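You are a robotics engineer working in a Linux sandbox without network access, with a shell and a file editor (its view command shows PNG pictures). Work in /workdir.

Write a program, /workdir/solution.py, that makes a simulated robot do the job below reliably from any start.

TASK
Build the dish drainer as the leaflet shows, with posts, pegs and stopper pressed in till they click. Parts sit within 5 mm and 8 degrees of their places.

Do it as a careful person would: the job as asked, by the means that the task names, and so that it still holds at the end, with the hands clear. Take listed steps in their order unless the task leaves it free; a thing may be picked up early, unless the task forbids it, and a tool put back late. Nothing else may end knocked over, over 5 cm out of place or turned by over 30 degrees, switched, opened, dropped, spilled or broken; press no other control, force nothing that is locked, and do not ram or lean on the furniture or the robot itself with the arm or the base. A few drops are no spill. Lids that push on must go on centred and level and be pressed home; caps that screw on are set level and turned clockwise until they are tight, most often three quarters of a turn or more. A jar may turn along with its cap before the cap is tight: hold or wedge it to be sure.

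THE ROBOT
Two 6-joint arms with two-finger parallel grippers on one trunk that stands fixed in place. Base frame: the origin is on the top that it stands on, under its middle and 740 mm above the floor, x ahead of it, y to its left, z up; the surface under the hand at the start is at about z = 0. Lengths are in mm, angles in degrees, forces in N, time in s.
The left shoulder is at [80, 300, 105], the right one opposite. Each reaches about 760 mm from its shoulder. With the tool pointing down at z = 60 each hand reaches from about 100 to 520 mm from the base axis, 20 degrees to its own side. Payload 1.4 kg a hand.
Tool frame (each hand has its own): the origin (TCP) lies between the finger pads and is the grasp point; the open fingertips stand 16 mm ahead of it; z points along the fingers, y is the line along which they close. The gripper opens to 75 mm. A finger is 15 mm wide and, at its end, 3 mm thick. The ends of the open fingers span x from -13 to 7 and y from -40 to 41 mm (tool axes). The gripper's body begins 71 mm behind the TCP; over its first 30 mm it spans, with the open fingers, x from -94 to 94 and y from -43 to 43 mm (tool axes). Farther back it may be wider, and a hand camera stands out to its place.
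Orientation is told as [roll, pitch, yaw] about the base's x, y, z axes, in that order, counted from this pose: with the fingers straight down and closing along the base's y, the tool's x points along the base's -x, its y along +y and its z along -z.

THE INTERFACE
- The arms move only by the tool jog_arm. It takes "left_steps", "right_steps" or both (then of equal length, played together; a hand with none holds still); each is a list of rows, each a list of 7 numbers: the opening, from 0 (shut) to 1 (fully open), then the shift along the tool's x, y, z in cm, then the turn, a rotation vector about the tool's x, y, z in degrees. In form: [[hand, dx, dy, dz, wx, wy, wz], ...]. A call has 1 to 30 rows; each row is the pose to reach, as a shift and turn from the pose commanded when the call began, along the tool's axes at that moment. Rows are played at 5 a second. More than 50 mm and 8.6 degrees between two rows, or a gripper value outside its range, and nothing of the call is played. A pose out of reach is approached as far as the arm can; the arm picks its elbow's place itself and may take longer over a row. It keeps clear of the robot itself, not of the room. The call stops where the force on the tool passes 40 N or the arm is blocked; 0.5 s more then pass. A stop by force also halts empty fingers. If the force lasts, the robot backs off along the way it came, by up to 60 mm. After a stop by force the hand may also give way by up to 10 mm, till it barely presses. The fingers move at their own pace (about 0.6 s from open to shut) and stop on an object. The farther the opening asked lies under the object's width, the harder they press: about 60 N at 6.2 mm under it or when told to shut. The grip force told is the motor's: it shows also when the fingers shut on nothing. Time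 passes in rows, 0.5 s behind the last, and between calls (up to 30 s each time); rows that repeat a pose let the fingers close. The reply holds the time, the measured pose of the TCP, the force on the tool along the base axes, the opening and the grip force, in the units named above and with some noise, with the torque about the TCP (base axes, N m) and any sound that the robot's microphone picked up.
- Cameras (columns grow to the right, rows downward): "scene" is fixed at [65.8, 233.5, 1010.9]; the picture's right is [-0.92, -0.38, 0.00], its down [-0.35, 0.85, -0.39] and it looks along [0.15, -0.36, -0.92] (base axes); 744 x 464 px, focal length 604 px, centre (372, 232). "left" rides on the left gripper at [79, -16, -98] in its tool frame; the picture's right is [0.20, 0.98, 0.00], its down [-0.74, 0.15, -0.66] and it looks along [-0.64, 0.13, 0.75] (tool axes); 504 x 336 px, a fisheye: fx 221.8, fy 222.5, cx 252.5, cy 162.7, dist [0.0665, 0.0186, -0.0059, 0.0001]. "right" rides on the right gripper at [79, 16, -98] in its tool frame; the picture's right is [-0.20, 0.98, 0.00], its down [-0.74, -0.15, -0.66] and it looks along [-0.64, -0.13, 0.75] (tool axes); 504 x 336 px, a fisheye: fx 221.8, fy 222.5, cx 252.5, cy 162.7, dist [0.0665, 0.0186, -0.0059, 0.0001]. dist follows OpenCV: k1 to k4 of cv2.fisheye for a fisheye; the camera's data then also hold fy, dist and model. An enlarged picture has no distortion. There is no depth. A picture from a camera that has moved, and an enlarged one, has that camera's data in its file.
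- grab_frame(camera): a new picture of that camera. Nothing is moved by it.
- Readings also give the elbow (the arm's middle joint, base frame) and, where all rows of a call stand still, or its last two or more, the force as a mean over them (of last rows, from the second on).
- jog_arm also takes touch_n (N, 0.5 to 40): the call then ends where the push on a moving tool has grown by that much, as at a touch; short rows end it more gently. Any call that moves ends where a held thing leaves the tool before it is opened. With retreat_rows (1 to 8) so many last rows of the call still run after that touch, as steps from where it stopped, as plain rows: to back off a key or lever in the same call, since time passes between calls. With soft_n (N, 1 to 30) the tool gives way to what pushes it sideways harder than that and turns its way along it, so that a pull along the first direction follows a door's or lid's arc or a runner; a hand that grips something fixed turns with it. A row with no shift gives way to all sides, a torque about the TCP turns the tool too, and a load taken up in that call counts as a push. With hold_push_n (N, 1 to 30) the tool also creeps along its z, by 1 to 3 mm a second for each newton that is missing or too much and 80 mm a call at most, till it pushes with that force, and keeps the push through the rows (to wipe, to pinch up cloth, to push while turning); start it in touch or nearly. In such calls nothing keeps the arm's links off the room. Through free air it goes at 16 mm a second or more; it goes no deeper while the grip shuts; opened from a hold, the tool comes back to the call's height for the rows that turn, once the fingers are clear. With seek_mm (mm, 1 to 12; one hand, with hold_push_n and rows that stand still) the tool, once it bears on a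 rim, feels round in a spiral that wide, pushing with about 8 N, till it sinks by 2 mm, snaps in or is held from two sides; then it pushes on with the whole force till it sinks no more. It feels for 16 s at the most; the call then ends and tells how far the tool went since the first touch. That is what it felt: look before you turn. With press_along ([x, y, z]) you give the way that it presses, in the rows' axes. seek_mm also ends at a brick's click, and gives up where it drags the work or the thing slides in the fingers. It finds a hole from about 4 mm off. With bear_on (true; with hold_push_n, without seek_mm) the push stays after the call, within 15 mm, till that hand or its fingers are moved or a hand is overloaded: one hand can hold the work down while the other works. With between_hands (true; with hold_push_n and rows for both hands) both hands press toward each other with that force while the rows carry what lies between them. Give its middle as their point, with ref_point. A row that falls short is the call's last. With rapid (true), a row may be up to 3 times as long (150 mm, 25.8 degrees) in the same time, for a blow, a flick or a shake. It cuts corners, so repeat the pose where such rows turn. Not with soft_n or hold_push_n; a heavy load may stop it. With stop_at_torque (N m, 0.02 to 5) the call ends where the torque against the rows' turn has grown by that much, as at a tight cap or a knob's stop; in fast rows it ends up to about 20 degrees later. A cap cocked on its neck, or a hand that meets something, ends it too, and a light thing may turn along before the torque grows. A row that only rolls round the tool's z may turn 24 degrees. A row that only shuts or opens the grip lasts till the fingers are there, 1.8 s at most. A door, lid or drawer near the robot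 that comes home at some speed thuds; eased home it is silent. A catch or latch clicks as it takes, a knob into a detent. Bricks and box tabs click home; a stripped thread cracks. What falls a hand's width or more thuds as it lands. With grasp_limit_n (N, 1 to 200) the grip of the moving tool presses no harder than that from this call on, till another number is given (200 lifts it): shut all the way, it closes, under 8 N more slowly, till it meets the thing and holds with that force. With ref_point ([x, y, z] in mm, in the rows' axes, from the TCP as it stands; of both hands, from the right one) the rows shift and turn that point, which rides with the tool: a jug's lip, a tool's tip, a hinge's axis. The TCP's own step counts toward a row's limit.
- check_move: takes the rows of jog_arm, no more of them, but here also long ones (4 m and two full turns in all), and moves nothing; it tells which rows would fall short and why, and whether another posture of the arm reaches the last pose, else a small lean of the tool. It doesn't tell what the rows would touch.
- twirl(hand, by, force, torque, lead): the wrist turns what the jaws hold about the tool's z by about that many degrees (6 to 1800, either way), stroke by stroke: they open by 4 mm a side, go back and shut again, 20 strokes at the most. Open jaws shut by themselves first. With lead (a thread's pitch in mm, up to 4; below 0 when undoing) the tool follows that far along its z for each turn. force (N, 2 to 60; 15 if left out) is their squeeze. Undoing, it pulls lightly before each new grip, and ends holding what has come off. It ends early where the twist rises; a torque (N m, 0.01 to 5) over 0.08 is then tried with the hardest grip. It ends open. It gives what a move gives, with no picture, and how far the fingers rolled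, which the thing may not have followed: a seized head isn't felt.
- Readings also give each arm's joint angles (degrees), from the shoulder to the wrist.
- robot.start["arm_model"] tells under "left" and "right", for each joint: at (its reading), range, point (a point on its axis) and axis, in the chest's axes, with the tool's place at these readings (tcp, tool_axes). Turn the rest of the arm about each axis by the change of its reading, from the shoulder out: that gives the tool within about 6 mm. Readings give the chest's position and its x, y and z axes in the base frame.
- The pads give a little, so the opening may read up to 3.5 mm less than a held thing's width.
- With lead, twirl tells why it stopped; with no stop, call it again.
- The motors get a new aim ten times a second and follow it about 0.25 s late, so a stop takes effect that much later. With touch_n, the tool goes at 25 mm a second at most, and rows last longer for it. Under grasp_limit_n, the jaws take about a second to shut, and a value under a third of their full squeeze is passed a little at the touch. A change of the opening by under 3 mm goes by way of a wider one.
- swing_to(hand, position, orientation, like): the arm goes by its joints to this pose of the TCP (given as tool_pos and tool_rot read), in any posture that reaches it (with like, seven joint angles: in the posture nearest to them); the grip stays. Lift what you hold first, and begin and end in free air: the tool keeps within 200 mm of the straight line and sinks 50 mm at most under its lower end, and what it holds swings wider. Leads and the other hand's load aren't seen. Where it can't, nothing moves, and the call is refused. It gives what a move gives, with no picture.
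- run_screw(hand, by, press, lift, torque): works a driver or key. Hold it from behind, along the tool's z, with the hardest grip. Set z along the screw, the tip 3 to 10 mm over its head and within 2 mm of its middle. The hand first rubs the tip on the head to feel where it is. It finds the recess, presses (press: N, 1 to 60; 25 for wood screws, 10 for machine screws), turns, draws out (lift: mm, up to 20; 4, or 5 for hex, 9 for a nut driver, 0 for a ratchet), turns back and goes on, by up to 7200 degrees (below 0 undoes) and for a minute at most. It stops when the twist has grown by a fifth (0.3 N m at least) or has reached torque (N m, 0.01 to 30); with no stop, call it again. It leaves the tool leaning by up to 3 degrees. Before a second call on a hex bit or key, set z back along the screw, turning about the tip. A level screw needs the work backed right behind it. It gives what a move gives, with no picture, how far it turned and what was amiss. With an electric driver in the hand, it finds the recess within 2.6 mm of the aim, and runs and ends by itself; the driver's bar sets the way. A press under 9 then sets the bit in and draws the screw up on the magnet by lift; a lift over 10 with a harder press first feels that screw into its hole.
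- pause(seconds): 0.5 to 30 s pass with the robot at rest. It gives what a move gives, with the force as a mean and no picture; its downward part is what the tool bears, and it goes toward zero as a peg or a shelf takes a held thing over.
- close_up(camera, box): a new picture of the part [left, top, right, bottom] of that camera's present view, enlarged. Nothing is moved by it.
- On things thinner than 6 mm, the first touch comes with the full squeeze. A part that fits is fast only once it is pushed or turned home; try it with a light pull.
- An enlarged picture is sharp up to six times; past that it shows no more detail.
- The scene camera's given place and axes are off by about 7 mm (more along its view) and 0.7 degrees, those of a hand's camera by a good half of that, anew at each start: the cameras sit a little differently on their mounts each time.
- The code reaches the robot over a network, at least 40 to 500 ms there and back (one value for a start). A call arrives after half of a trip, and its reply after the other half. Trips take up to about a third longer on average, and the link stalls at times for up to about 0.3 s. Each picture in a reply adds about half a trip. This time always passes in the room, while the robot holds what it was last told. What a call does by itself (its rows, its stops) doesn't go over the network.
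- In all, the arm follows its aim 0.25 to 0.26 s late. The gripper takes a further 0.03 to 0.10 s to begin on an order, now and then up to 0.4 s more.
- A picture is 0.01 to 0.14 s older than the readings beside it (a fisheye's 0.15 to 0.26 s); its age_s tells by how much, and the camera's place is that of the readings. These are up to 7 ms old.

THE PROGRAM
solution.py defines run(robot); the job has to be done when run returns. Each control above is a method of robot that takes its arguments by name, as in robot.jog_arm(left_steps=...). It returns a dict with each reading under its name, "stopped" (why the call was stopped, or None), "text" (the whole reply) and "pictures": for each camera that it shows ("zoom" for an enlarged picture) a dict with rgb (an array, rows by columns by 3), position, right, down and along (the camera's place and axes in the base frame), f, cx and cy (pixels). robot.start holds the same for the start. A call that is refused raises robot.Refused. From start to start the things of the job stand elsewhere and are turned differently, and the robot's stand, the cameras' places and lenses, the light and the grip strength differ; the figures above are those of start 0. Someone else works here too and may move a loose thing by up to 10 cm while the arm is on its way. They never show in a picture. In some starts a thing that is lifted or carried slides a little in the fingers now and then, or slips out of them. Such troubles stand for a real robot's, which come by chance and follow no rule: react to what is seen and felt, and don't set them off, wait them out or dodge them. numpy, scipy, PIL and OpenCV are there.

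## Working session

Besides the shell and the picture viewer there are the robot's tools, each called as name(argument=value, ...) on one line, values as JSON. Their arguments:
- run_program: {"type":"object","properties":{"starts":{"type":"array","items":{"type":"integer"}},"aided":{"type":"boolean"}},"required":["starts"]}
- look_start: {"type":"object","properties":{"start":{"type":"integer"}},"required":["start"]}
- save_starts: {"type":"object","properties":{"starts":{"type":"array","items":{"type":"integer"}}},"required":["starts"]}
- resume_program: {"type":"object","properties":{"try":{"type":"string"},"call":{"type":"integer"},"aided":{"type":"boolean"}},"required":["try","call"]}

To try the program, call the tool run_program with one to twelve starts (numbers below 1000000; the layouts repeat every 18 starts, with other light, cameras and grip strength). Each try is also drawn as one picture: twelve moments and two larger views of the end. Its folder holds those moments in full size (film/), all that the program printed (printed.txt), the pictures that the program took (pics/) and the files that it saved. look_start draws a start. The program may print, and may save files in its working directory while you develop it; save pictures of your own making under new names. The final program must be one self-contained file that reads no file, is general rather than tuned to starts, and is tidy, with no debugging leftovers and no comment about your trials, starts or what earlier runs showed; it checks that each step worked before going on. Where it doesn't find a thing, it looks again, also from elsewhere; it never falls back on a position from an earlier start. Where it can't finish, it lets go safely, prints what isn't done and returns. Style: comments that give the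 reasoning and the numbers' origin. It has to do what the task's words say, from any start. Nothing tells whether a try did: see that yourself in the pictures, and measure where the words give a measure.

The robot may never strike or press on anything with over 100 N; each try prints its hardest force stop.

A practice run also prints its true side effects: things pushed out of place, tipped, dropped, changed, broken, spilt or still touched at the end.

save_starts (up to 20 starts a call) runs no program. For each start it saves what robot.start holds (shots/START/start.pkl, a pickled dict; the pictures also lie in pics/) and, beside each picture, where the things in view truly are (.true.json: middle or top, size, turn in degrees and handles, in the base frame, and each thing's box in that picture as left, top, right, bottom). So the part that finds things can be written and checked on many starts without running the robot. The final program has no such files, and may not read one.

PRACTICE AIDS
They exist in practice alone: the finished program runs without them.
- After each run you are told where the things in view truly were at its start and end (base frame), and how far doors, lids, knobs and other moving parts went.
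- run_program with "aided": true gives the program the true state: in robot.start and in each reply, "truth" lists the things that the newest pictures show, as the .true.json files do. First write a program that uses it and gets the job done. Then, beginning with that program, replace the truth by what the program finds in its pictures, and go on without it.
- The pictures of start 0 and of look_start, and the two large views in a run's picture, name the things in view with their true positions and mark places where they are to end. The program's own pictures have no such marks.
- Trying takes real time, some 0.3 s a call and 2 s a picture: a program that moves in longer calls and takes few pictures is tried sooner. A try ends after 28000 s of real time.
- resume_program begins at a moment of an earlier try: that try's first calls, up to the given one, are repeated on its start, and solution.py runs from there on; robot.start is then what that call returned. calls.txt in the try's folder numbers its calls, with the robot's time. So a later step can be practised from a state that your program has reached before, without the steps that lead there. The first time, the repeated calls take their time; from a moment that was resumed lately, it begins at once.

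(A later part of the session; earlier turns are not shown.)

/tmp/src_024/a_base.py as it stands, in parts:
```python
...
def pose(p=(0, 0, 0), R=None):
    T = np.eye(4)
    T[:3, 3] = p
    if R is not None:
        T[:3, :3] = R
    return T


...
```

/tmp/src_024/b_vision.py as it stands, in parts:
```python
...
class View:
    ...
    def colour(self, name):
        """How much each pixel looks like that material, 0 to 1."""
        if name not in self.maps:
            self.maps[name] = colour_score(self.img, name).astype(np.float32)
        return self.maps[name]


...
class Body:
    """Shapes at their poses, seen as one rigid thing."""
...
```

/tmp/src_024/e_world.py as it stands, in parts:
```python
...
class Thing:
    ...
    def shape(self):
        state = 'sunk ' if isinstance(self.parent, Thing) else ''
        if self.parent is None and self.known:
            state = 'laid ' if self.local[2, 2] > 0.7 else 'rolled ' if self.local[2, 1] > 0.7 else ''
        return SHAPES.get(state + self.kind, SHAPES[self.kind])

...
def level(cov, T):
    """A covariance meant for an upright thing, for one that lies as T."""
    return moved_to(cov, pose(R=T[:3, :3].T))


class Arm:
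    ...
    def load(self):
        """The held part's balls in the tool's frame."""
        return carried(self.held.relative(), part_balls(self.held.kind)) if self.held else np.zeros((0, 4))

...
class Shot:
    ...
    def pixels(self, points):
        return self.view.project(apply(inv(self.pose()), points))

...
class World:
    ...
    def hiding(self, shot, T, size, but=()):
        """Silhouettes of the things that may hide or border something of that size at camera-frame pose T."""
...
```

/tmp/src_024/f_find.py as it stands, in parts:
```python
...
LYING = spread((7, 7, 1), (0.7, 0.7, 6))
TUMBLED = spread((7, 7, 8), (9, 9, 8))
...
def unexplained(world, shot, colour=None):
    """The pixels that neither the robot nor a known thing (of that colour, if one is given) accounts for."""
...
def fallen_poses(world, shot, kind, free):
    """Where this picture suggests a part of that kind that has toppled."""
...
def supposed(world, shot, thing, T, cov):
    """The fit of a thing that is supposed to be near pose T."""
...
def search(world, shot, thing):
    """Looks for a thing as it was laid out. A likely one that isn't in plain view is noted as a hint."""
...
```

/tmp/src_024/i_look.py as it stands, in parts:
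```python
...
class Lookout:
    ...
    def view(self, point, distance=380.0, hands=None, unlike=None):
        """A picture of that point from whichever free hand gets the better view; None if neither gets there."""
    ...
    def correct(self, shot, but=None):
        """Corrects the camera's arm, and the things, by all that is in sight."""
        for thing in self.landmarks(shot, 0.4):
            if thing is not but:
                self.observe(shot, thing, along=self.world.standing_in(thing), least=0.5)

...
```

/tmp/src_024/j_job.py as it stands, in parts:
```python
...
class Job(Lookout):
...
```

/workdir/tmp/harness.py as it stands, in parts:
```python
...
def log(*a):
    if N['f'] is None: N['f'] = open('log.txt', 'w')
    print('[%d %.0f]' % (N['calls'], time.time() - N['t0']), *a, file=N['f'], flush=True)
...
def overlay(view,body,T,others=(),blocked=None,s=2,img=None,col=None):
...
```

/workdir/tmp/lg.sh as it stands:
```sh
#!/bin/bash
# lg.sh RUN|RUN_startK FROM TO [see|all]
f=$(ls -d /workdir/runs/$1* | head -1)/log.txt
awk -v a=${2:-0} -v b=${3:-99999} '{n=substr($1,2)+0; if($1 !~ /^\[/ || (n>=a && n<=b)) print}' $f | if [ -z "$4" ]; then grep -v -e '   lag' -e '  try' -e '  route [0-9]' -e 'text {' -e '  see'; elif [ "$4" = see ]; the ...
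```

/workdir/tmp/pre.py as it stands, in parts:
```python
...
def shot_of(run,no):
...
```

```bash
cd /workdir && cat > tmp/w6.py <<'EOF'
import pickle,sys,numpy as np
np.set_printoptions(precision=1,suppress=True,linewidth=200)
def show(run,no):
    rec=pickle.load(open('/workdir/runs/%s/rec.pkl'%run,'rb'))
    for n,k,a,r,t in rec:
        if no-2<=n<=no+1:
            h='right'
            print(n,k,'t',r.get('t'),r.get(h+'_tool_pos'),r.get(h+'_tool_rot'),'w',r.get(h+'_grip_width'),'gf',r.get(h+'_grasp_force'),'F',r.get(h+'_ft_force'),r.get('stopped'))
            if n==no:
                rows=np.array(a[h+'_steps']); d=np.diff(np.vstack([rows[:1]*0,rows]),axis=0)
                print('   step mm',np.linalg.norm(d[:14,1:4],axis=1)*10); print('   turn',np.linalg.norm(d[:14,4:],axis=1)); print('   dz',rows[:14,3]*10)
for s,no in [(33,319),(33,365),(35,351),(39,436),(42,378),(42,423),(37,528),(27,177)]:
    print('==',s); show('024_start%d'%s,no)
EOF
python3 tmp/w6.py; for d in runs/02[0-3]*; do grep -A8 "PLAN.*rail" $d/log.txt | grep " shut " | cut -c1-100 | head -4; done
```

```text
== 33
317 jog_arm t 692.4 [244.1, -277.3, 23.6] [4.2, 15.9, -87.9] w 16.8 gf 56.9 F [1.2, 0.0, 3.6] None
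318 jog_arm t 693.6 [246.4, -277.8, 46.2] [4.8, 15.7, -87.7] w 16.8 gf 56.8 F [-1.1, 0.3, -2.4] None
319 jog_arm t 696.5 [268.4, -288.0, 166.1] [10.4, 11.3, -79.9] w 0.0 gf 44.1 F [0.7, 0.2, 1.9] stopped in row 8 (right hand): the held thing left the tool; the commanded pose is now the measured one
   step mm [19.8 19.2 27.2 28.  28.6  5.   3.7  4.2  4.8  5.3  5.8  6.4  6.9  7.4]
   turn [1.3 0.8 1.1 1.1 1.2 7.6 6.8 6.8 6.8 6.8 6.8 6.8 6.8 6.8]
   dz [ -17.1  -35.   -60.8  -87.6 -114.9 -114.1 -115.2 -116.2 -117.1 -118.  -118.8 -119.6 -120.4 -121.1]
320 swing_to t 697.3 [269.0, -287.9, 166.0] [10.3, 11.5, -80.6] w 0.0 gf 43.8 F [-0.1, 0.5, -0.7] None
== 33
363 jog_arm t 790.2 [168.5, -384.1, 19.5] [2.8, -1.2, -84.6] w 17.1 gf 57.2 F [0.0, 1.8, 4.0] None
364 jog_arm t 791.5 [169.2, -384.7, 40.6] [3.2, -1.8, -84.6] w 17.1 gf 57.1 F [0.0, 0.8, -2.4] None
365 jog_arm t 795.0 [265.4, -453.4, 165.5] [12.0, -24.1, -64.9] w 0.0 gf 43.8 F [1.9, -1.0, 1.1] stopped in row 9 (right hand): the held thing left the tool; the commanded pose is now the measured one
   step mm [16.8 17.7 19.9 24.  29.5 34.6 34.3 34.4 34.4 34.5 34.6 13.2 12.4 12.2]
   turn [4.1 3.3 3.7 4.5 5.6 6.5 6.5 6.5 6.5 6.5 6.5 7.  6.9 6.9]
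   dz [  -8.3  -19.1  -31.7  -47.7  -68.5  -94.2 -121.2 -149.5 -179.  -209.7 -241.2 -236.4 -233.3 -230.4]
366 swing_to t 795.8 [265.3, -453.2, 165.1] [12.2, -23.9, -65.4] w 0.0 gf 43.7 F [0.6, 1.1, -0.2] None
== 35
349 jog_arm t 725.8 [174.2, -152.3, 21.0] [-3.1, 1.2, 86.7] w 17.0 gf 59.9 F [0.0, -0.4, 4.1] None
350 jog_arm t 727.0 [176.0, -150.9, 42.6] [-3.4, 0.6, 86.5] w 17.0 gf 60.2 F [-0.6, 0.0, -2.9] None
351 jog_arm t 729.7 [182.8, -155.0, 132.3] [-3.3, 0.7, 86.8] w 0.0 gf 46.3 F [1.4, 1.7, 0.8] stopped in row 10 (right hand): the held thing left the tool; the commanded pose is now the measured one
   step mm [14.9 15.5 17.6 20.9 21.1  0.   0.  20.8 24.5 25.9 20.2 17.7 17.5 17.5]
   turn [0.5 0.  0.  0.  0.  0.  0.  2.2 1.  1.1 0.8 0.7 0.7 0.7]
   dz [-14.3 -29.7 -47.2 -68.  -88.9 -88.9 -88.9 -85.7 -84.5 -83.1 -81.9 -80.9 -79.9 -78.8]
352 swing_to t 730.5 [182.6, -155.0, 132.2] [-3.3, 0.7, 86.2] w 0.0 gf 46.1 F [-0.7, 0.0, -0.8] None
== 39
434 jog_arm t 885.6 [-0.8, -157.0, 19.3] [-0.2, -9.4, 86.4] w 17.2 gf 50.9 F [-0.5, 0.5, -0.2] None
435 jog_arm t 886.8 [-1.2, -156.1, 41.7] [-0.1, -9.8, 86.5] w 17.2 gf 51.2 F [0.2, -0.1, -2.4] None
436 jog_arm t 889.4 [21.8, -118.8, 79.5] [3.6, -16.7, 75.4] w 0.0 gf 38.8 F [0.0, 2.9, 1.5] stopped in row 9 (right hand): the held thing left the tool; the commanded pose is now the measured one
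   step mm [10.3  9.7  9.7  9.7  9.7 10.6  0.   0.  12.6 13.1 14.1 17.1 18.4 20.2]
   turn [2.3 2.1 2.1 2.1 2.1 2.2 0.  0.  2.8 2.7 2.8 3.4 3.5 3.8]
   dz [ -4.9 -10.  -15.3 -20.6 -26.1 -32.2 -32.2 -32.2 -34.7 -38.2 -41.7 -45.6 -49.5 -53.5]
437 swing_to t 890.2 [21.7, -118.9, 79.4] [3.6, -16.7, 75.4] w 0.0 gf 38.2 F [0.1, 2.2, 1.5] None
== 42
376 jog_arm t 770.8 [247.3, -67.4, 18.6] [-1.8, -11.3, -1.9] w 16.9 gf 57.4 F [0.3, 2.8, 4.2] None
377 jog_arm t 772.0 [247.7, -66.3, 40.5] [-1.4, -11.6, -2.0] w 16.9 gf 56.9 F [0.4, 0.7, -3.3] None
378 jog_arm t 775.2 [281.7, -98.0, 150.2] [14.0, -24.8, -6.8] w 0.0 gf 43.4 F [0.4, 2.3, 2.3] stopped in row 9 (right hand): the held thing left the tool; the commanded pose is now the measured one
   step mm [16.  16.5 23.6 28.6 28.6 35.3 35.2 35.1 35.1 35.1 35.1 35.1 31.3 23.2]
   turn [3.7 3.3 4.7 5.7 5.7 3.4 2.9 2.6 2.4 2.2 2.  1.8 1.4 1. ]
   dz [ -14.8  -30.5  -53.4  -81.4 -109.6 -101.6  -96.3  -91.8  -88.1  -85.2  -83.1  -81.7  -81.1  -81. ]
379 swing_to t 776.0 [282.3, -96.9, 150.9] [14.5, -24.9, -7.7] w 0.0 gf 43.9 F [2.2, 1.7, 1.6] None
== 42
421 jog_arm t 862.1 [350.5, -125.6, 19.0] [-1.1, -10.4, 4.2] w 17.0 gf 56.9 F [-3.9, -0.9, 0.0] None
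422 jog_arm t 863.3 [351.8, -124.7, 41.7] [-0.7, -10.7, 4.3] w 17.0 gf 56.3 F [0.0, 0.0, -1.8] None
423 jog_arm t 865.5 [360.5, -141.7, 132.3] [-0.3, -11.4, 2.9] w 0.1 gf 42.8 F [-4.2, -1.7, -1.3] stopped in row 7 (right hand): the held thing left the tool; the commanded pose is now the measured one
   step mm [19.2 19.5 25.7 26.7 18.2 17.8 17.8  0.   0.   6.3  0.   0.   0.   0. ]
   turn [0.5 0.  0.  0.  1.4 1.3 1.3 0.  0.  0.  0.  0.  0.  0. ]
   dz [-17.9 -37.  -62.3 -88.9 -86.  -85.4 -84.9 -84.9 -84.9 -78.7 -78.7 -78.7 -78.7 -78.7]
424 swing_to t 866.2 [360.6, -141.7, 132.4] [-0.2, -11.4, 2.6] w 0.1 gf 42.8 F [0.4, 0.8, -0.6] None
== 37
526 jog_arm t 1216.7 [253.6, 150.8, 25.5] [1.6, -13.7, 4.3] w 16.9 gf 59.2 F [1.5, 5.6, 5.8] None
527 jog_arm t 1218.3 [254.9, 153.4, 50.2] [2.5, -14.0, 4.2] w 16.9 gf 59.5 F [-3.5, -7.3, -1.4] None
528 jog_arm t 1221.5 [266.3, 142.5, 158.0] [13.6, -19.9, 1.5] w 0.0 gf 44.6 F [-2.7, -4.2, -3.1] stopped in row 8 (right hand): the held thing left the tool; the commanded pose is now the measured one
   step mm [20.5 13.2 14.3 26.9 36.2 36.5 36.8 36.8 36.8 36.8 36.9 36.9 32.9 24.1]
   turn [3.  1.6 1.7 3.3 4.4 1.7 1.6 1.5 1.5 1.5 1.4 1.4 1.2 0.9]
   dz [ -18.6  -31.3  -45.   -71.2 -106.6 -101.   -99.   -97.5  -96.4  -95.7  -95.4  -95.4  -95.7  -96.1]
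529 swing_to t 1222.5 [265.6, 144.4, 160.0] [14.2, -20.0, 1.1] w 0.0 gf 44.4 F [-2.7, -5.5, -3.0] None
== 27
175 jog_arm t 402.1 [259.4, 90.8, 52.9] [3.1, -18.5, 12.1] w 14.4 gf 56.5 F [1.4, 3.4, 3.6] None
176 jog_arm t 403.5 [260.2, 91.7, 78.3] [3.4, -18.7, 12.1] w 14.4 gf 56.9 F [0.1, 0.3, -3.0] None
177 jog_arm t 410.5 [500.7, -351.1, 93.7] [2.8, -22.7, -6.7] w 0.1 gf 43.4 F [5.0, -0.6, 0.7] stopped in row 28 (right hand): the held thing left the tool; the commanded pose is now the measured one
   step mm [ 8.6  9.9  9.9 12.6 19.2 25.7 26.5 26.5 26.6 32.6 35.5 35.5 34.3 32.3]
   turn [1.6 1.4 1.4 1.7 2.6 3.5 1.2 1.1 1.1 1.4 1.5 1.5 1.5 1.4]
   dz [ -7.5 -16.9 -26.2 -38.3 -56.7 -81.6 -75.2 -70.2 -65.6 -60.7 -56.1 -52.4 -49.6 -47.8]
178 swing_to t 411.5 [500.1, -351.1, 92.8] [2.8, -22.5, -6.7] w 0.1 gf 44.2 F [-1.3, 0.2, -0.9] None
[341 1218]  shut 17.0 [ 0.07  0.55 -0.86 -0.23  0.18 -0.23] [2.2 3.1 3.6]
[381 1374]  shut 17.1 [-0.41 -0.07 -0.38  0.17 -0.27  0.01] [-0.8  1.3  3.5]
[433 1567]  shut 16.7 [-0.73 -0.46 -0.04 -0.06 -0.03 -0.2 ] [0.4 2.  2.2]
[457 1658]  shut 16.9 [-0.05 -0.15  0.31 -0.05 -0.23 -0.04] [2.2 0.8 6. ]
[434 1253]  shut 16.8 [ 1.46  0.06 -0.47 -0.2   0.08  0.21] [-2.  -3.3  4.7]
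```

```bash
cd /workdir && for d in runs/02[0-4]_*; do echo "== $d: $(grep -E 'WIDER|slipped out' $d/log.txt | grep -v MARK | awk '{printf "%s %s %s %s; ",$1,$3,$4,$5}' | cut -c1-330)"; done; grep "PLAN.*rail" runs/023_start{18,22,41}/log.txt | cut -c1-150
```

```text
== runs/020_start25: [347 WIDER long rail; [356 WIDER long rail; [368 WIDER long rail; [387 WIDER long rail; [388 WIDER long rail; [396 WIDER long rail; [414 WIDER long rail; [422 WIDER long rail; [498 WIDER short rail; 
== runs/021_start30: 
== runs/022_start21: [371 WIDER short rail; 
== runs/022_start23: [20 WIDER stopper 0.5; 
== runs/022_start28: [38 WIDER stopper 0.69; [427 WIDER short rail; 
== runs/023_start18: [230 WIDER tray 0.27; [260 WIDER cup 0.7; [331 WIDER short rail; [351 WIDER short rail; 
== runs/023_start19: [205 TROUBLE the post; 
== runs/023_start20: [334 WIDER tray 0.33; 
== runs/023_start22: 
== runs/023_start24: [311 WIDER long rail; [352 WIDER long rail; [365 WIDER long rail; [408 WIDER long rail; [412 WIDER long rail; [422 WIDER long rail; [428 WIDER long rail; [432 WIDER long rail; [443 WIDER long rail; [453 WIDER long rail; [457 WIDER long rail; [457 WIDER short rail; [490 WIDER long rail; 
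== runs/023_start41: [22 WIDER stopper 0.67; [335 WIDER short rail; [366 WIDER short rail; 
== runs/024_start26: [35 WIDER stopper 0.5; [40 WIDER stopper 0.25; 
== runs/024_start27: [19 WIDER stopper 0.71; [178 TROUBLE the post; [399 WIDER cup 0.27; [409 WIDER cup 0.64; 
== runs/024_start29: [359 WIDER long rail; [394 WIDER short rail; [415 WIDER short rail; 
== runs/024_start31: [313 WIDER long rail; [327 WIDER long rail; [337 WIDER tray 0.47; [340 WIDER tray 0.26; [344 WIDER long rail; [348 WIDER tray 0.32; [355 WIDER tray 0.53; 
== runs/024_start32: [385 WIDER long rail; [420 WIDER long rail; [426 WIDER long rail; [438 WIDER long rail; 
== runs/024_start33: [320 TROUBLE the long; [366 TROUBLE the long; 
== runs/024_start34: [23 WIDER stopper 0.38; [370 WIDER short rail; [385 WIDER short rail; [396 WIDER short rail; [407 WIDER short rail; [417 WIDER short rail; [426 WIDER short rail; [446 WIDER short rail; 
== runs/024_start35: [328 WIDER long rail; [352 TROUBLE the long; [398 WIDER short rail; 
== runs/024_start37: [193 WIDER post 0.74; [440 WIDER long rail; [447 WIDER long rail; [472 WIDER long rail; [481 WIDER long rail; [496 WIDER long rail; [511 WIDER long rail; [529 TROUBLE the short; 
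== runs/024_start38: [384 WIDER long rail; [446 WIDER short rail; 
== runs/024_start39: [437 TROUBLE the short; 
== runs/024_start42: [330 WIDER long rail; [339 WIDER long rail; [363 WIDER long rail; [379 TROUBLE the short; [424 TROUBLE the short; 
runs/023_start18/log.txt:[278 1046] PLAN long rail right 5.5 [13.9   0.   19.55] [ 0.57  0.   -0.82] [ 233.43 -123.33   -0.13] [ 0. -0.  1.] 
runs/023_start18/log.txt:[304 1150] PLAN long rail right 1.6 [ 0.   0.  19.9] [ 0.21  0.   -0.98] [ 268.74 -110.07   -0.26] [ 0. -0.  1.] 
runs/023_start18/log.txt:[328 1251] PLAN short rail right 2.8 [-79.     0.    20.06] [ 0.41  0.   -0.91] [398.16 133.23  -0.01] [0. 0. 1.] 
runs/023_start18/log.txt:[349 1330] PLAN short rail left 2.4 [-35.91   0.    19.9 ] [ 0.21  0.   -0.98] [415.55  88.9   -0.44] [ 0.01 -0.    1.  ] 
runs/023_start22/log.txt:[280 972] PLAN long rail right 4.2 [-27.8    0.    20.01] [-0.26  0.   -0.97] [ 217.19 -333.11   -0.24] [0. 0. 1.] 
runs/023_start22/log.txt:[305 1065] PLAN long rail right 3.3 [13.9  0.  19. ] [ 0.  0. -1.] [ 154.38 -234.54    0.16] [ 0. -0.  1.] 
runs/023_start22/log.txt:[329 1160] PLAN short rail right 1.8 [-79.    0.   19.9] [ 0.21  0.   -0.98] [ 424.3  -105.26   -0.23] [0. 0. 1.] 
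runs/023_start22/log.txt:[348 1236] PLAN short rail right 1.4 [50.27  0.   19.9 ] [ 0.21  0.   -0.98] [ 349.09 -163.3    -0.19] [ 0. -0.  1.] 
runs/023_start41/log.txt:[284 993] PLAN long rail right 3.7 [-69.5    0.    20.01] [-0.26  0.   -0.97] [ 206.35 -241.4    -0.1 ] [ 0. -0.  1.] 
runs/023_start41/log.txt:[308 1086] PLAN long rail right 2.0 [13.9  0.  19. ] [ 0.  0. -1.] [ 148.93 -152.04    0.17] [ 0. -0.  1.] 
runs/023_start41/log.txt:[333 1184] PLAN short rail right 2.0 [-79.    0.   19.9] [ 0.21  0.   -0.98] [335.3  -53.09  -0.15] [ 0. -0.  1.] 
runs/023_start41/log.txt:[352 1258] PLAN short rail right 1.1 [-50.27   0.    19.9 ] [ 0.21  0.   -0.98] [346.23 -14.9   -0.04] [ 0. -0.  1.] 
```

```bash
cd /workdir && cat > tmp/w7.py <<'EOF'
# first in-hand measurement of every part after its pick: how far from the assumed grip
import glob,re,sys
for d in sorted(glob.glob('/workdir/runs/02[2-4]_*')):
    out=[];kind=None;armed=False
    for l in open(d+'/log.txt'):
        m=re.search(r'PLAN (\w+( rail)?) ',l)
        if m: kind=m.group(1); armed=False
        if ' put cost' in l: armed=True
        m=re.search(r'see (left|right) '+str(kind)+r' ([\d.]+) (\d+) \[([^\]]*)\]',l)
        if armed and m:
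            v=[float(x) for x in m.group(4).split()]; armed=False
            if max(map(abs,v[:3]))>2.5 or max(map(abs,v[3:5]))>3 or float(m.group(2))<0.4: out.append('%s %s(%s|%s)'%(l.split()[0][1:],kind[:6],m.group(2),','.join('%.0f'%x for x in v)))
    print(d[-11:],' '.join(out))
EOF
python3 tmp/w7.py
```

```text
022_start21 316 cup(0.63|-1,-3,-0,-2,1,-1)
022_start23 
022_start28 52 stoppe(0.95|1,0,3,0,-1,0) 327 cup(0.59|-2,3,-0,2,1,0) 427 short (0.79|-7,-1,1,0,0,-1)
023_start18 249 cup(0.78|3,-2,3,-0,-2,0) 266 cup(0.92|3,1,0,0,-2,-0)
023_start19 189 post(0.86|3,0,3,-0,-1,-0) 511 stoppe(0.89|-2,-0,-3,0,0,0)
023_start20 437 long r(0.99|-0,0,2,-3,1,-0)
023_start22 112 hoop(0.9|-1,3,1,1,1,-0) 268 cup(0.91|3,-1,1,-0,-2,0) 288 long r(0.74|-0,-0,-0,-4,0,0) 312 long r(0.98|-0,0,2,-5,1,-0) 355 short (0.79|-1,0,2,-4,1,-1)
023_start24 290 cup(0.89|3,-1,0,-0,-2,0) 453 long r(0.83|-1,3,8,4,-9,1)
023_start41 112 hoop(0.88|0,3,0,1,-0,-0) 293 long r(0.92|-1,-1,-2,-5,-0,0)
024_start26 35 stoppe(0.62|-10,-1,5,-1,15,-0) 40 stoppe(1.0|9,0,-1,0,-13,0) 337 cup(0.9|3,1,0,0,-2,-0) 421 long r(0.99|-0,0,3,-6,1,-1)
024_start27 83 hoop(0.75|4,-1,0,-0,-3,0) 103 hoop(0.86|5,-0,0,-0,-4,0) 159 hoop(0.84|3,0,-1,0,-2,-0) 415 cup(0.84|3,-1,1,0,-2,1)
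024_start29 255 cup(0.83|-3,-0,2,-0,1,-0) 273 cup(0.76|3,-1,-0,-1,-2,-2)
024_start31 266 cup(0.66|3,-0,1,-1,-2,-2)
024_start32 385 long r(0.76|-1,3,3,1,-0,-0)
024_start33 90 hoop(0.82|4,1,-0,0,-3,0) 151 hoop(0.83|1,3,-0,1,-1,-0) 345 long r(0.85|-1,-0,0,-4,-1,1) 390 long r(0.88|1,-1,-1,-5,-2,0) 432 short (0.66|1,-0,3,-4,-0,-0)
024_start34 23 stoppe(0.88|-3,0,1,0,4,0) 43 hoop(0.87|3,-1,-0,-0,-2,-0) 79 hoop(0.82|3,1,1,-0,-2,-0) 98 hoop(0.88|6,1,0,-0,-4,0) 292 cup(0.74|3,1,1,-1,-2,-2) 310 long r(0.9|-0,-1,-1,-3,-0,-0) 333 long r(0.9|1,-0,-3,1,-1,0) 359 short (0.86|2,1,-0,-3,-1,-1) 396 short (0.79|-1,-0,5,-0,6,0) 417 short (0.88|-9,0,0,0,1,-0) 426 short (0.91|-9,-0,3,-0,2,0)
024_start35 309 cup(0.81|3,-0,1,0,-2,-1) 328 long r(0.9|-2,1,4,0,-3,0)
024_start37 193 post(0.9|-5,-0,-5,-0,8,-0) 395 long r(0.97|0,-1,2,-4,-1,-1) 440 long r(0.89|-3,-0,2,-9,1,-0) 447 long r(0.7|-0,1,3,-0,2,-1) 481 long r(0.74|-1,2,3,-0,2,-1) 496 long r(0.86|-1,3,5,1,0,-0)
024_start38 372 long r(0.84|1,-2,-3,-6,-1,0)
024_start39 91 hoop(0.9|12,3,2,1,-9,-1) 139 hoop(0.85|3,3,-0,1,-3,-0) 175 hoop(0.79|6,1,0,0,-5,-0) 321 cup(0.63|0,-3,1,-2,2,-2) 390 long r(0.99|0,-1,-1,-5,-0,0) 463 short (0.74|-0,1,3,-4,1,-1)
024_start42 278 cup(0.67|5,0,-1,0,-4,1) 313 cup(0.92|3,-2,0,-0,-2,0) 330 long r(0.76|-0,1,2,-4,-1,1) 356 long r(0.72|-0,3,-5,9,-1,-0)
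```

```bash
cd /workdir && tmp/lg.sh 024_start27 176 205 | cut -c1-200 | head -120; ls runs/024_start27/st | grep fit | awk '{n=substr($1,4,4)+0; if(n>176&&n<234) printf "%s ",$1}'
```

```text
[176 673]  put cost [0.]
[176 673]  near 1.6 14.0
[177 685]   STOP heard: thud / stopped in row 28 (right hand): the held thing left the tool; the commanded pose is now the measured one
[178 687] TROUBLE the post slipped out of the fingers
[178 687] MARK trouble
[191 714]  look at [ 491.81 -363.92    0.  ] ['post']
[194 723]  look at [ 447. -291.   10.] ['post']
[196 729]   lead post [ 483.2  -296.46    8.  ] [-0.78 -0.63  0.  ] 1.0 [(0.6, 48)] False []
[196 730]  look at [ 417. -456.   10.] ['post']
[198 738]  look at [ 384. -336.   10.] ['post']
[200 745]  look at [ 516. -267.   10.] ['post']
[202 753]  look at [ 420. -219.   10.] ['post']
[204 760]  look at [ 516. -360.   10.] ['post']
fit0184.jpg fit0191.jpg fit0194.jpg fit0196.jpg fit0198.jpg fit0200.jpg fit0202.jpg fit0204.jpg fit0206.jpg fit0208.jpg fit0210.jpg fit0212.jpg fit0214.jpg fit0216.jpg fit0218.jpg fit0220.jpg fit0222.jpg fit0224.jpg fit0226.jpg fit0228.jpg fit0230.jpg 
```

```bash
cd /workdir && cat tmp/sheet.py; python3 tmp/sheet.py 024_start27 3 178 212 640
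```

```text
import cv2,glob,numpy as np,sys
# sheet.py RUN [cols] [first] [last] [width]
run=glob.glob('/workdir/runs/%s*'%sys.argv[1])[0]; a=[int(v) for v in sys.argv[2:]]+[3,0,99999,660][len(sys.argv)-2:]
fs=[f for f in sorted(glob.glob(run+'/st/fit*.jpg')) if a[1]<=int(f[-8:-4])<=a[2]]
W=a[3];H=W*2//3;ims=[]
for f in fs:
    i=cv2.imread(f); s=min(W/i.shape[1],H/i.shape[0]); i=cv2.resize(i,None,fx=s,fy=s,interpolation=cv2.INTER_AREA)
    o=np.zeros((H,W,3),np.uint8); o[:i.shape[0],:i.shape[1]]=i[:H,:W]; cv2.putText(o,f[-8:-4],(4,18),0,0.6,(0,255,255),2); ims.append(o)
while len(ims)%a[0]: ims.append(ims[0]*0)
cv2.imwrite('/workdir/tmp/a.png',np.vstack([np.hstack(ims[i:i+a[0]]) for i in range(0,len(ims),a[0])]))
print(len(fs))
12
```

View /workdir/tmp/a.png

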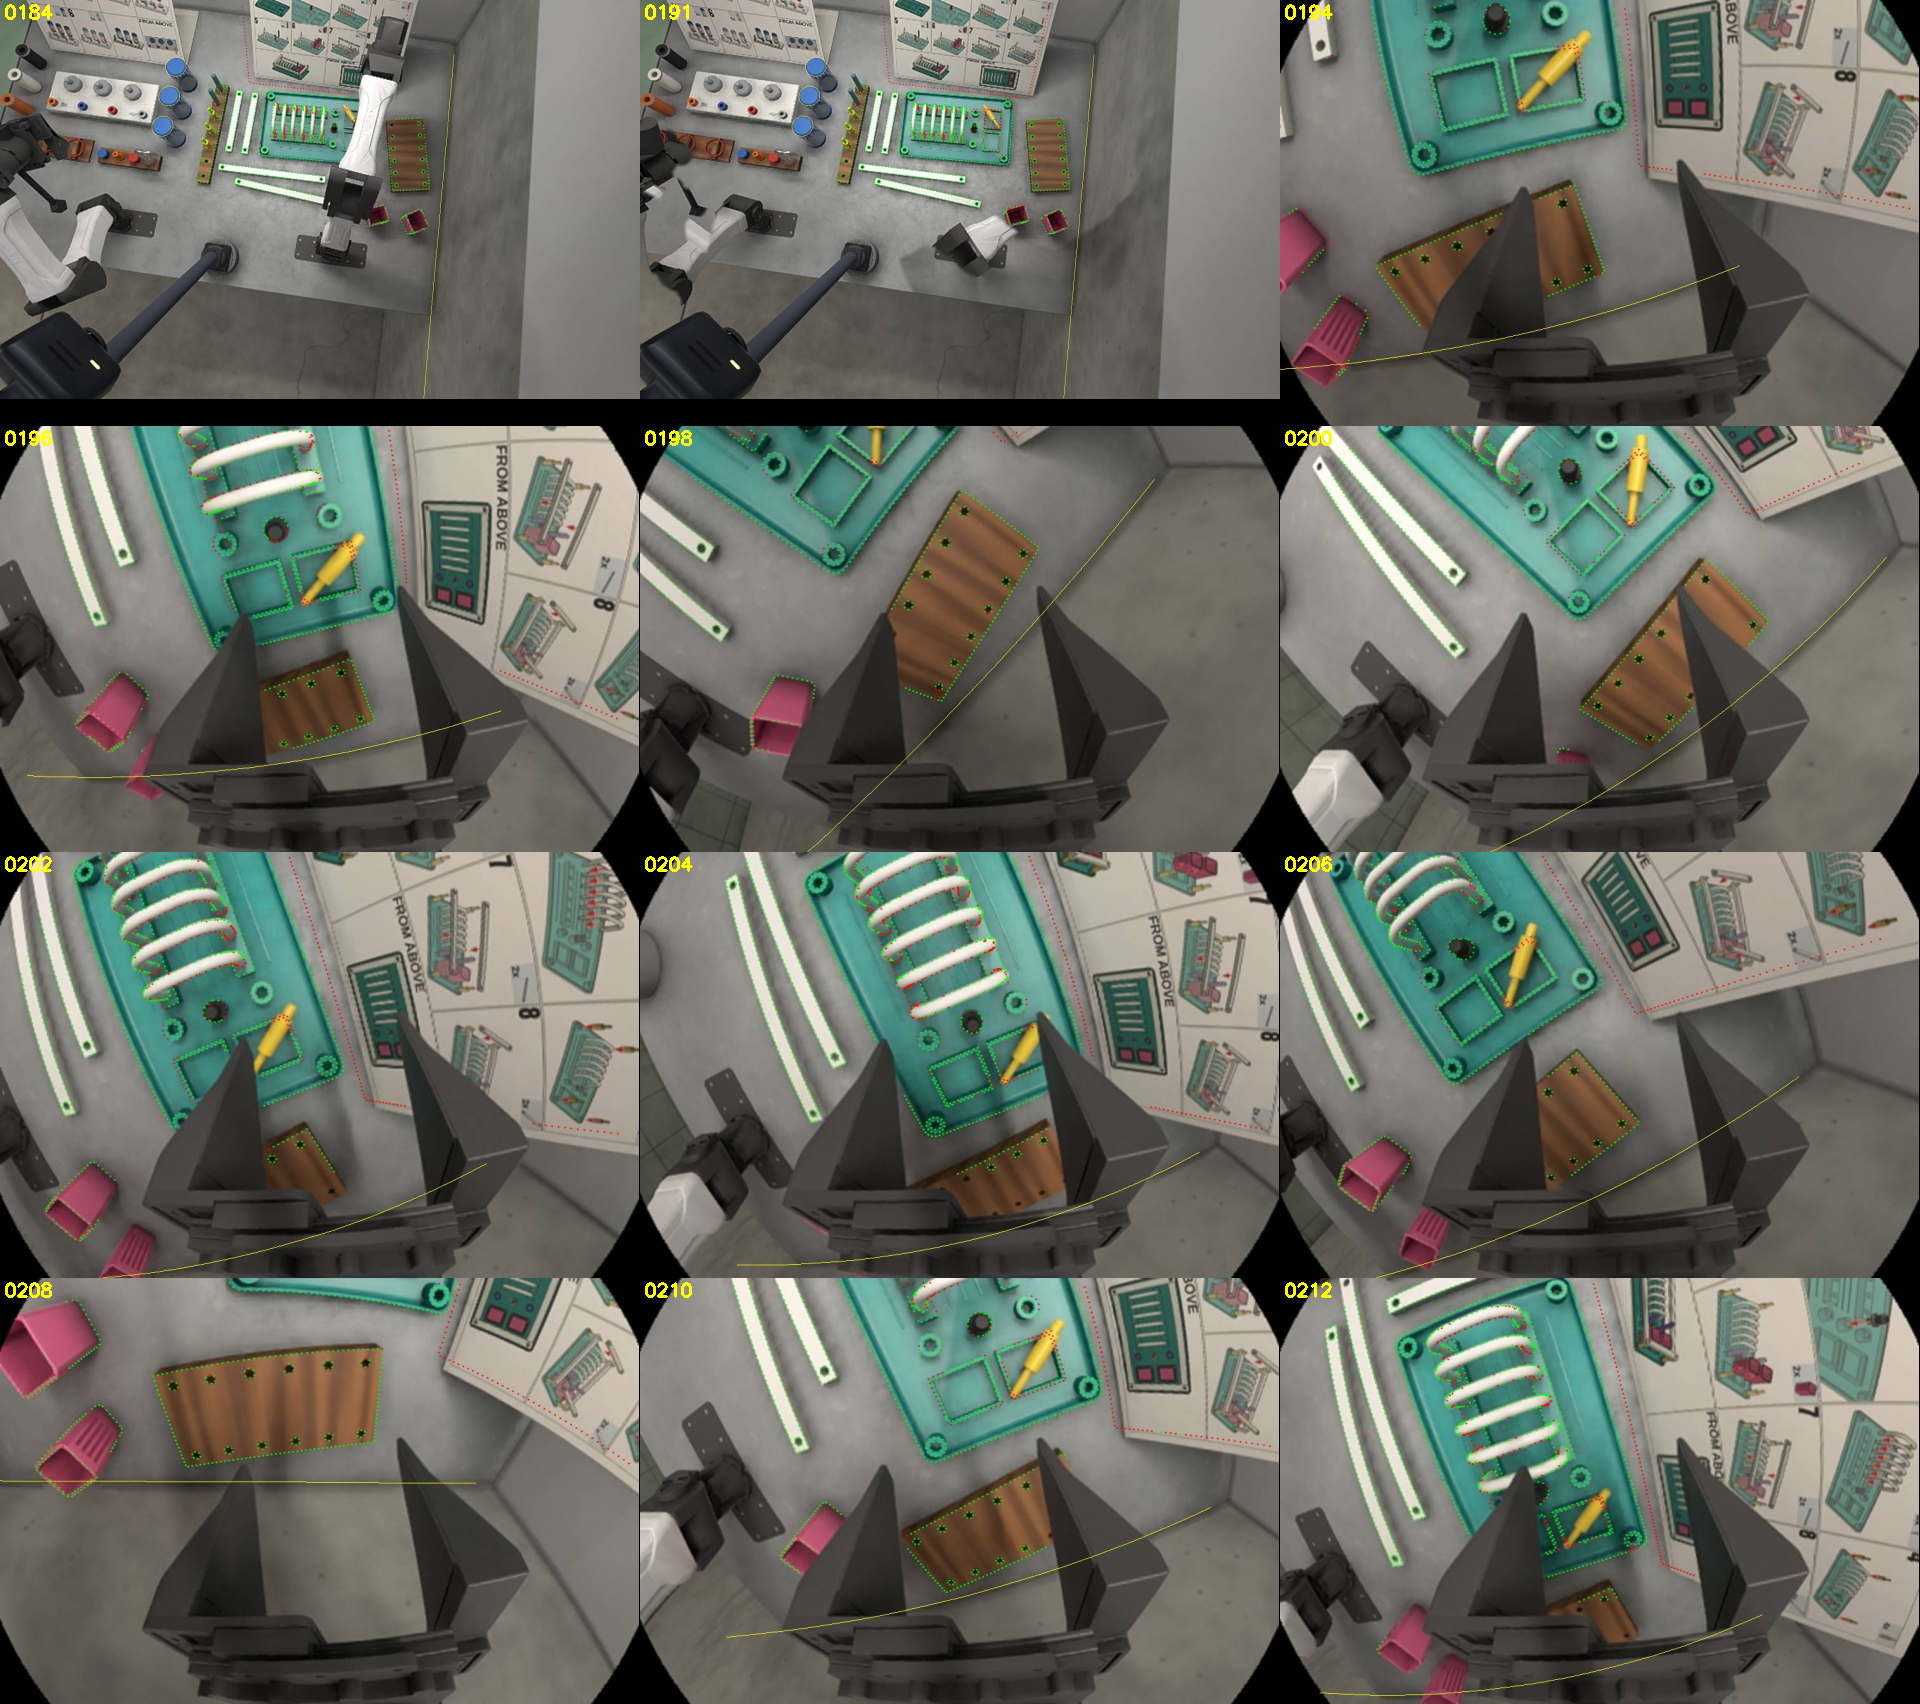

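```bash
cd /workdir && cat > tmp/s2.py <<'EOF'
exec(open('/workdir/tmp/pre.py').read())
np.set_printoptions(precision=2,suppress=True,linewidth=200)
log=lambda *a:None
ims=[]
for no in map(int,sys.argv[2:]):
    w,s=shot_of(sys.argv[1],no); job=Job.__new__(Job); job.world=w; job.correct(s)
    part=[t for t in w.things if t.astray and not t.known][0]; kind=part.kind
    free=unexplained(w,s,part.shape.colour); eye=s.pose()[:3,3]
    poses=fallen_poses(w,s,kind,free); print(no,len(poses),'last',part.last[:3,3])
    im=cv2.resize(s.view.rgb,None,fx=3,fy=3,interpolation=cv2.INTER_CUBIC)
    for T in poses:
        for name,TT,cov in (('flat',T,LYING),('up',pose((eye - T[:3, 3]) * 14 / eye[2]) @ T,TUMBLED)):
            f=supposed(w,s,part,TT,level(cov,T)); X=s.pose()@f.T
            print('  ',name,TT[:3,3],TT[:3,2],'->',X[:3,3],X[:3,2],round(f.share,2),f.total)
            if name=='up' and f.share>0.3: overlay(s.view,Body(part.shape),f.T,w.hiding(s,f.T,100,[part]),s.blocked,3,im)
    uv=s.pixels(np.array([455,-305,20.]))*3; a,b=int(uv[0]),int(uv[1])
    crop=lambda i:cv2.resize(i[max(b-150,0):b+150,a-150:a+150],(600,600))
    ims.append(np.hstack([crop(im),crop(cv2.resize(np.dstack([(s.view.colour('yellow')*free*255).astype(np.uint8)]*3),None,fx=3,fy=3))]))
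    print(s.view.img[int(uv[1]/3)-3:int(uv[1]/3)+4,int(uv[0]/3)])
cv2.imwrite('/workdir/tmp/a.png',np.vstack(ims)[...,::-1])
EOF
python3 tmp/s2.py 024_start27 194 200
```

```text
194 4 last [ 492.69 -364.     46.16]
   flat [ 482.63 -291.56    8.  ] [-0.78 -0.63  0.  ] -> [ 485.39 -288.92    8.05] [-0.77 -0.64  0.  ] 0.27 51
   up [ 478.82 -294.17   21.58] [-0.78 -0.63  0.  ] -> [ 480.5  -292.34   24.33] [-0.76 -0.65  0.02] 0.38 52
   flat [ 417.37 -344.44    8.  ] [0.78 0.63 0.  ] -> [ 420.78 -343.16    8.06] [0.76 0.65 0.  ] 0.19 52
   up [ 417.01 -344.25   21.58] [0.78 0.63 0.  ] -> [ 416.97 -346.72   21.43] [0.75 0.66 0.01] 0.28 54
   flat [ 448.94 -313.77    8.  ] [0.88 0.47 0.  ] -> [ 448.26 -313.18    8.  ] [0.88 0.47 0.  ] 0.22 50
   up [ 446.91 -315.2    21.58] [0.88 0.47 0.  ] -> [ 443.26 -315.77   20.53] [0.89 0.45 0.  ] 0.2 54
   flat [ 523.06 -274.23    8.  ] [-0.88 -0.47  0.  ] -> [ 523.67 -277.91    7.99] [-0.93 -0.37  0.  ] 0.13 47
   up [ 517.1  -277.75   21.58] [-0.88 -0.47  0.  ] -> [ 515.88 -279.55   21.62] [-0.9  -0.44  0.  ] 0.12 48
[[0.93 1.12 0.98]
 [0.91 1.01 0.73]
 [1.03 1.02 0.52]
 [1.27 1.16 0.5 ]
 [1.46 1.28 0.48]
 [1.56 1.35 0.45]
 [1.62 1.41 0.45]]
200 4 last [ 492.69 -364.     46.16]
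   flat [ 485.63 -291.56    8.  ] [-0.78 -0.63  0.  ] -> [ 487.3  -290.35    7.97] [-0.82 -0.57  0.  ] 0.23 43
   up [ 480.51 -293.57   21.62] [-0.78 -0.63  0.  ] -> [ 480.77 -292.62   23.83] [-0.78 -0.63 -0.02] 0.24 46
   flat [ 420.37 -344.44    8.  ] [0.78 0.63 0.  ] -> [ 416.13 -350.26    8.  ] [ 0.8  0.6 -0. ] 0.13 46
   up [ 418.38 -343.92   21.62] [0.78 0.63 0.  ] -> [ 413.77 -348.96   22.28] [0.84 0.54 0.01] 0.2 50
   flat [ 451.94 -313.77    8.  ] [0.88 0.47 0.  ] -> [ 450.06 -310.28    7.99] [ 0.86  0.51 -0.  ] 0.12 25
   up [ 448.44 -314.72   21.62] [0.88 0.47 0.  ] -> [ 446.66 -311.9    21.16] [ 0.85  0.53 -0.01] 0.12 25
   flat [ 526.06 -274.23    8.  ] [-0.88 -0.47  0.  ] -> [ 525.61 -273.32    8.01] [-0.91 -0.42  0.  ] 0.12 24
   up [ 519.   -277.08   21.62] [-0.88 -0.47  0.  ] -> [ 515.51 -274.72   20.56] [-0.9  -0.43 -0.03] 0.12 25
[[1.13 1.1  0.63]
 [1.13 1.07 0.56]
 [1.11 1.02 0.47]
 [1.12 1.02 0.41]
 [1.19 1.08 0.43]
 [1.28 1.14 0.45]
 [1.35 1.19 0.48]]
```

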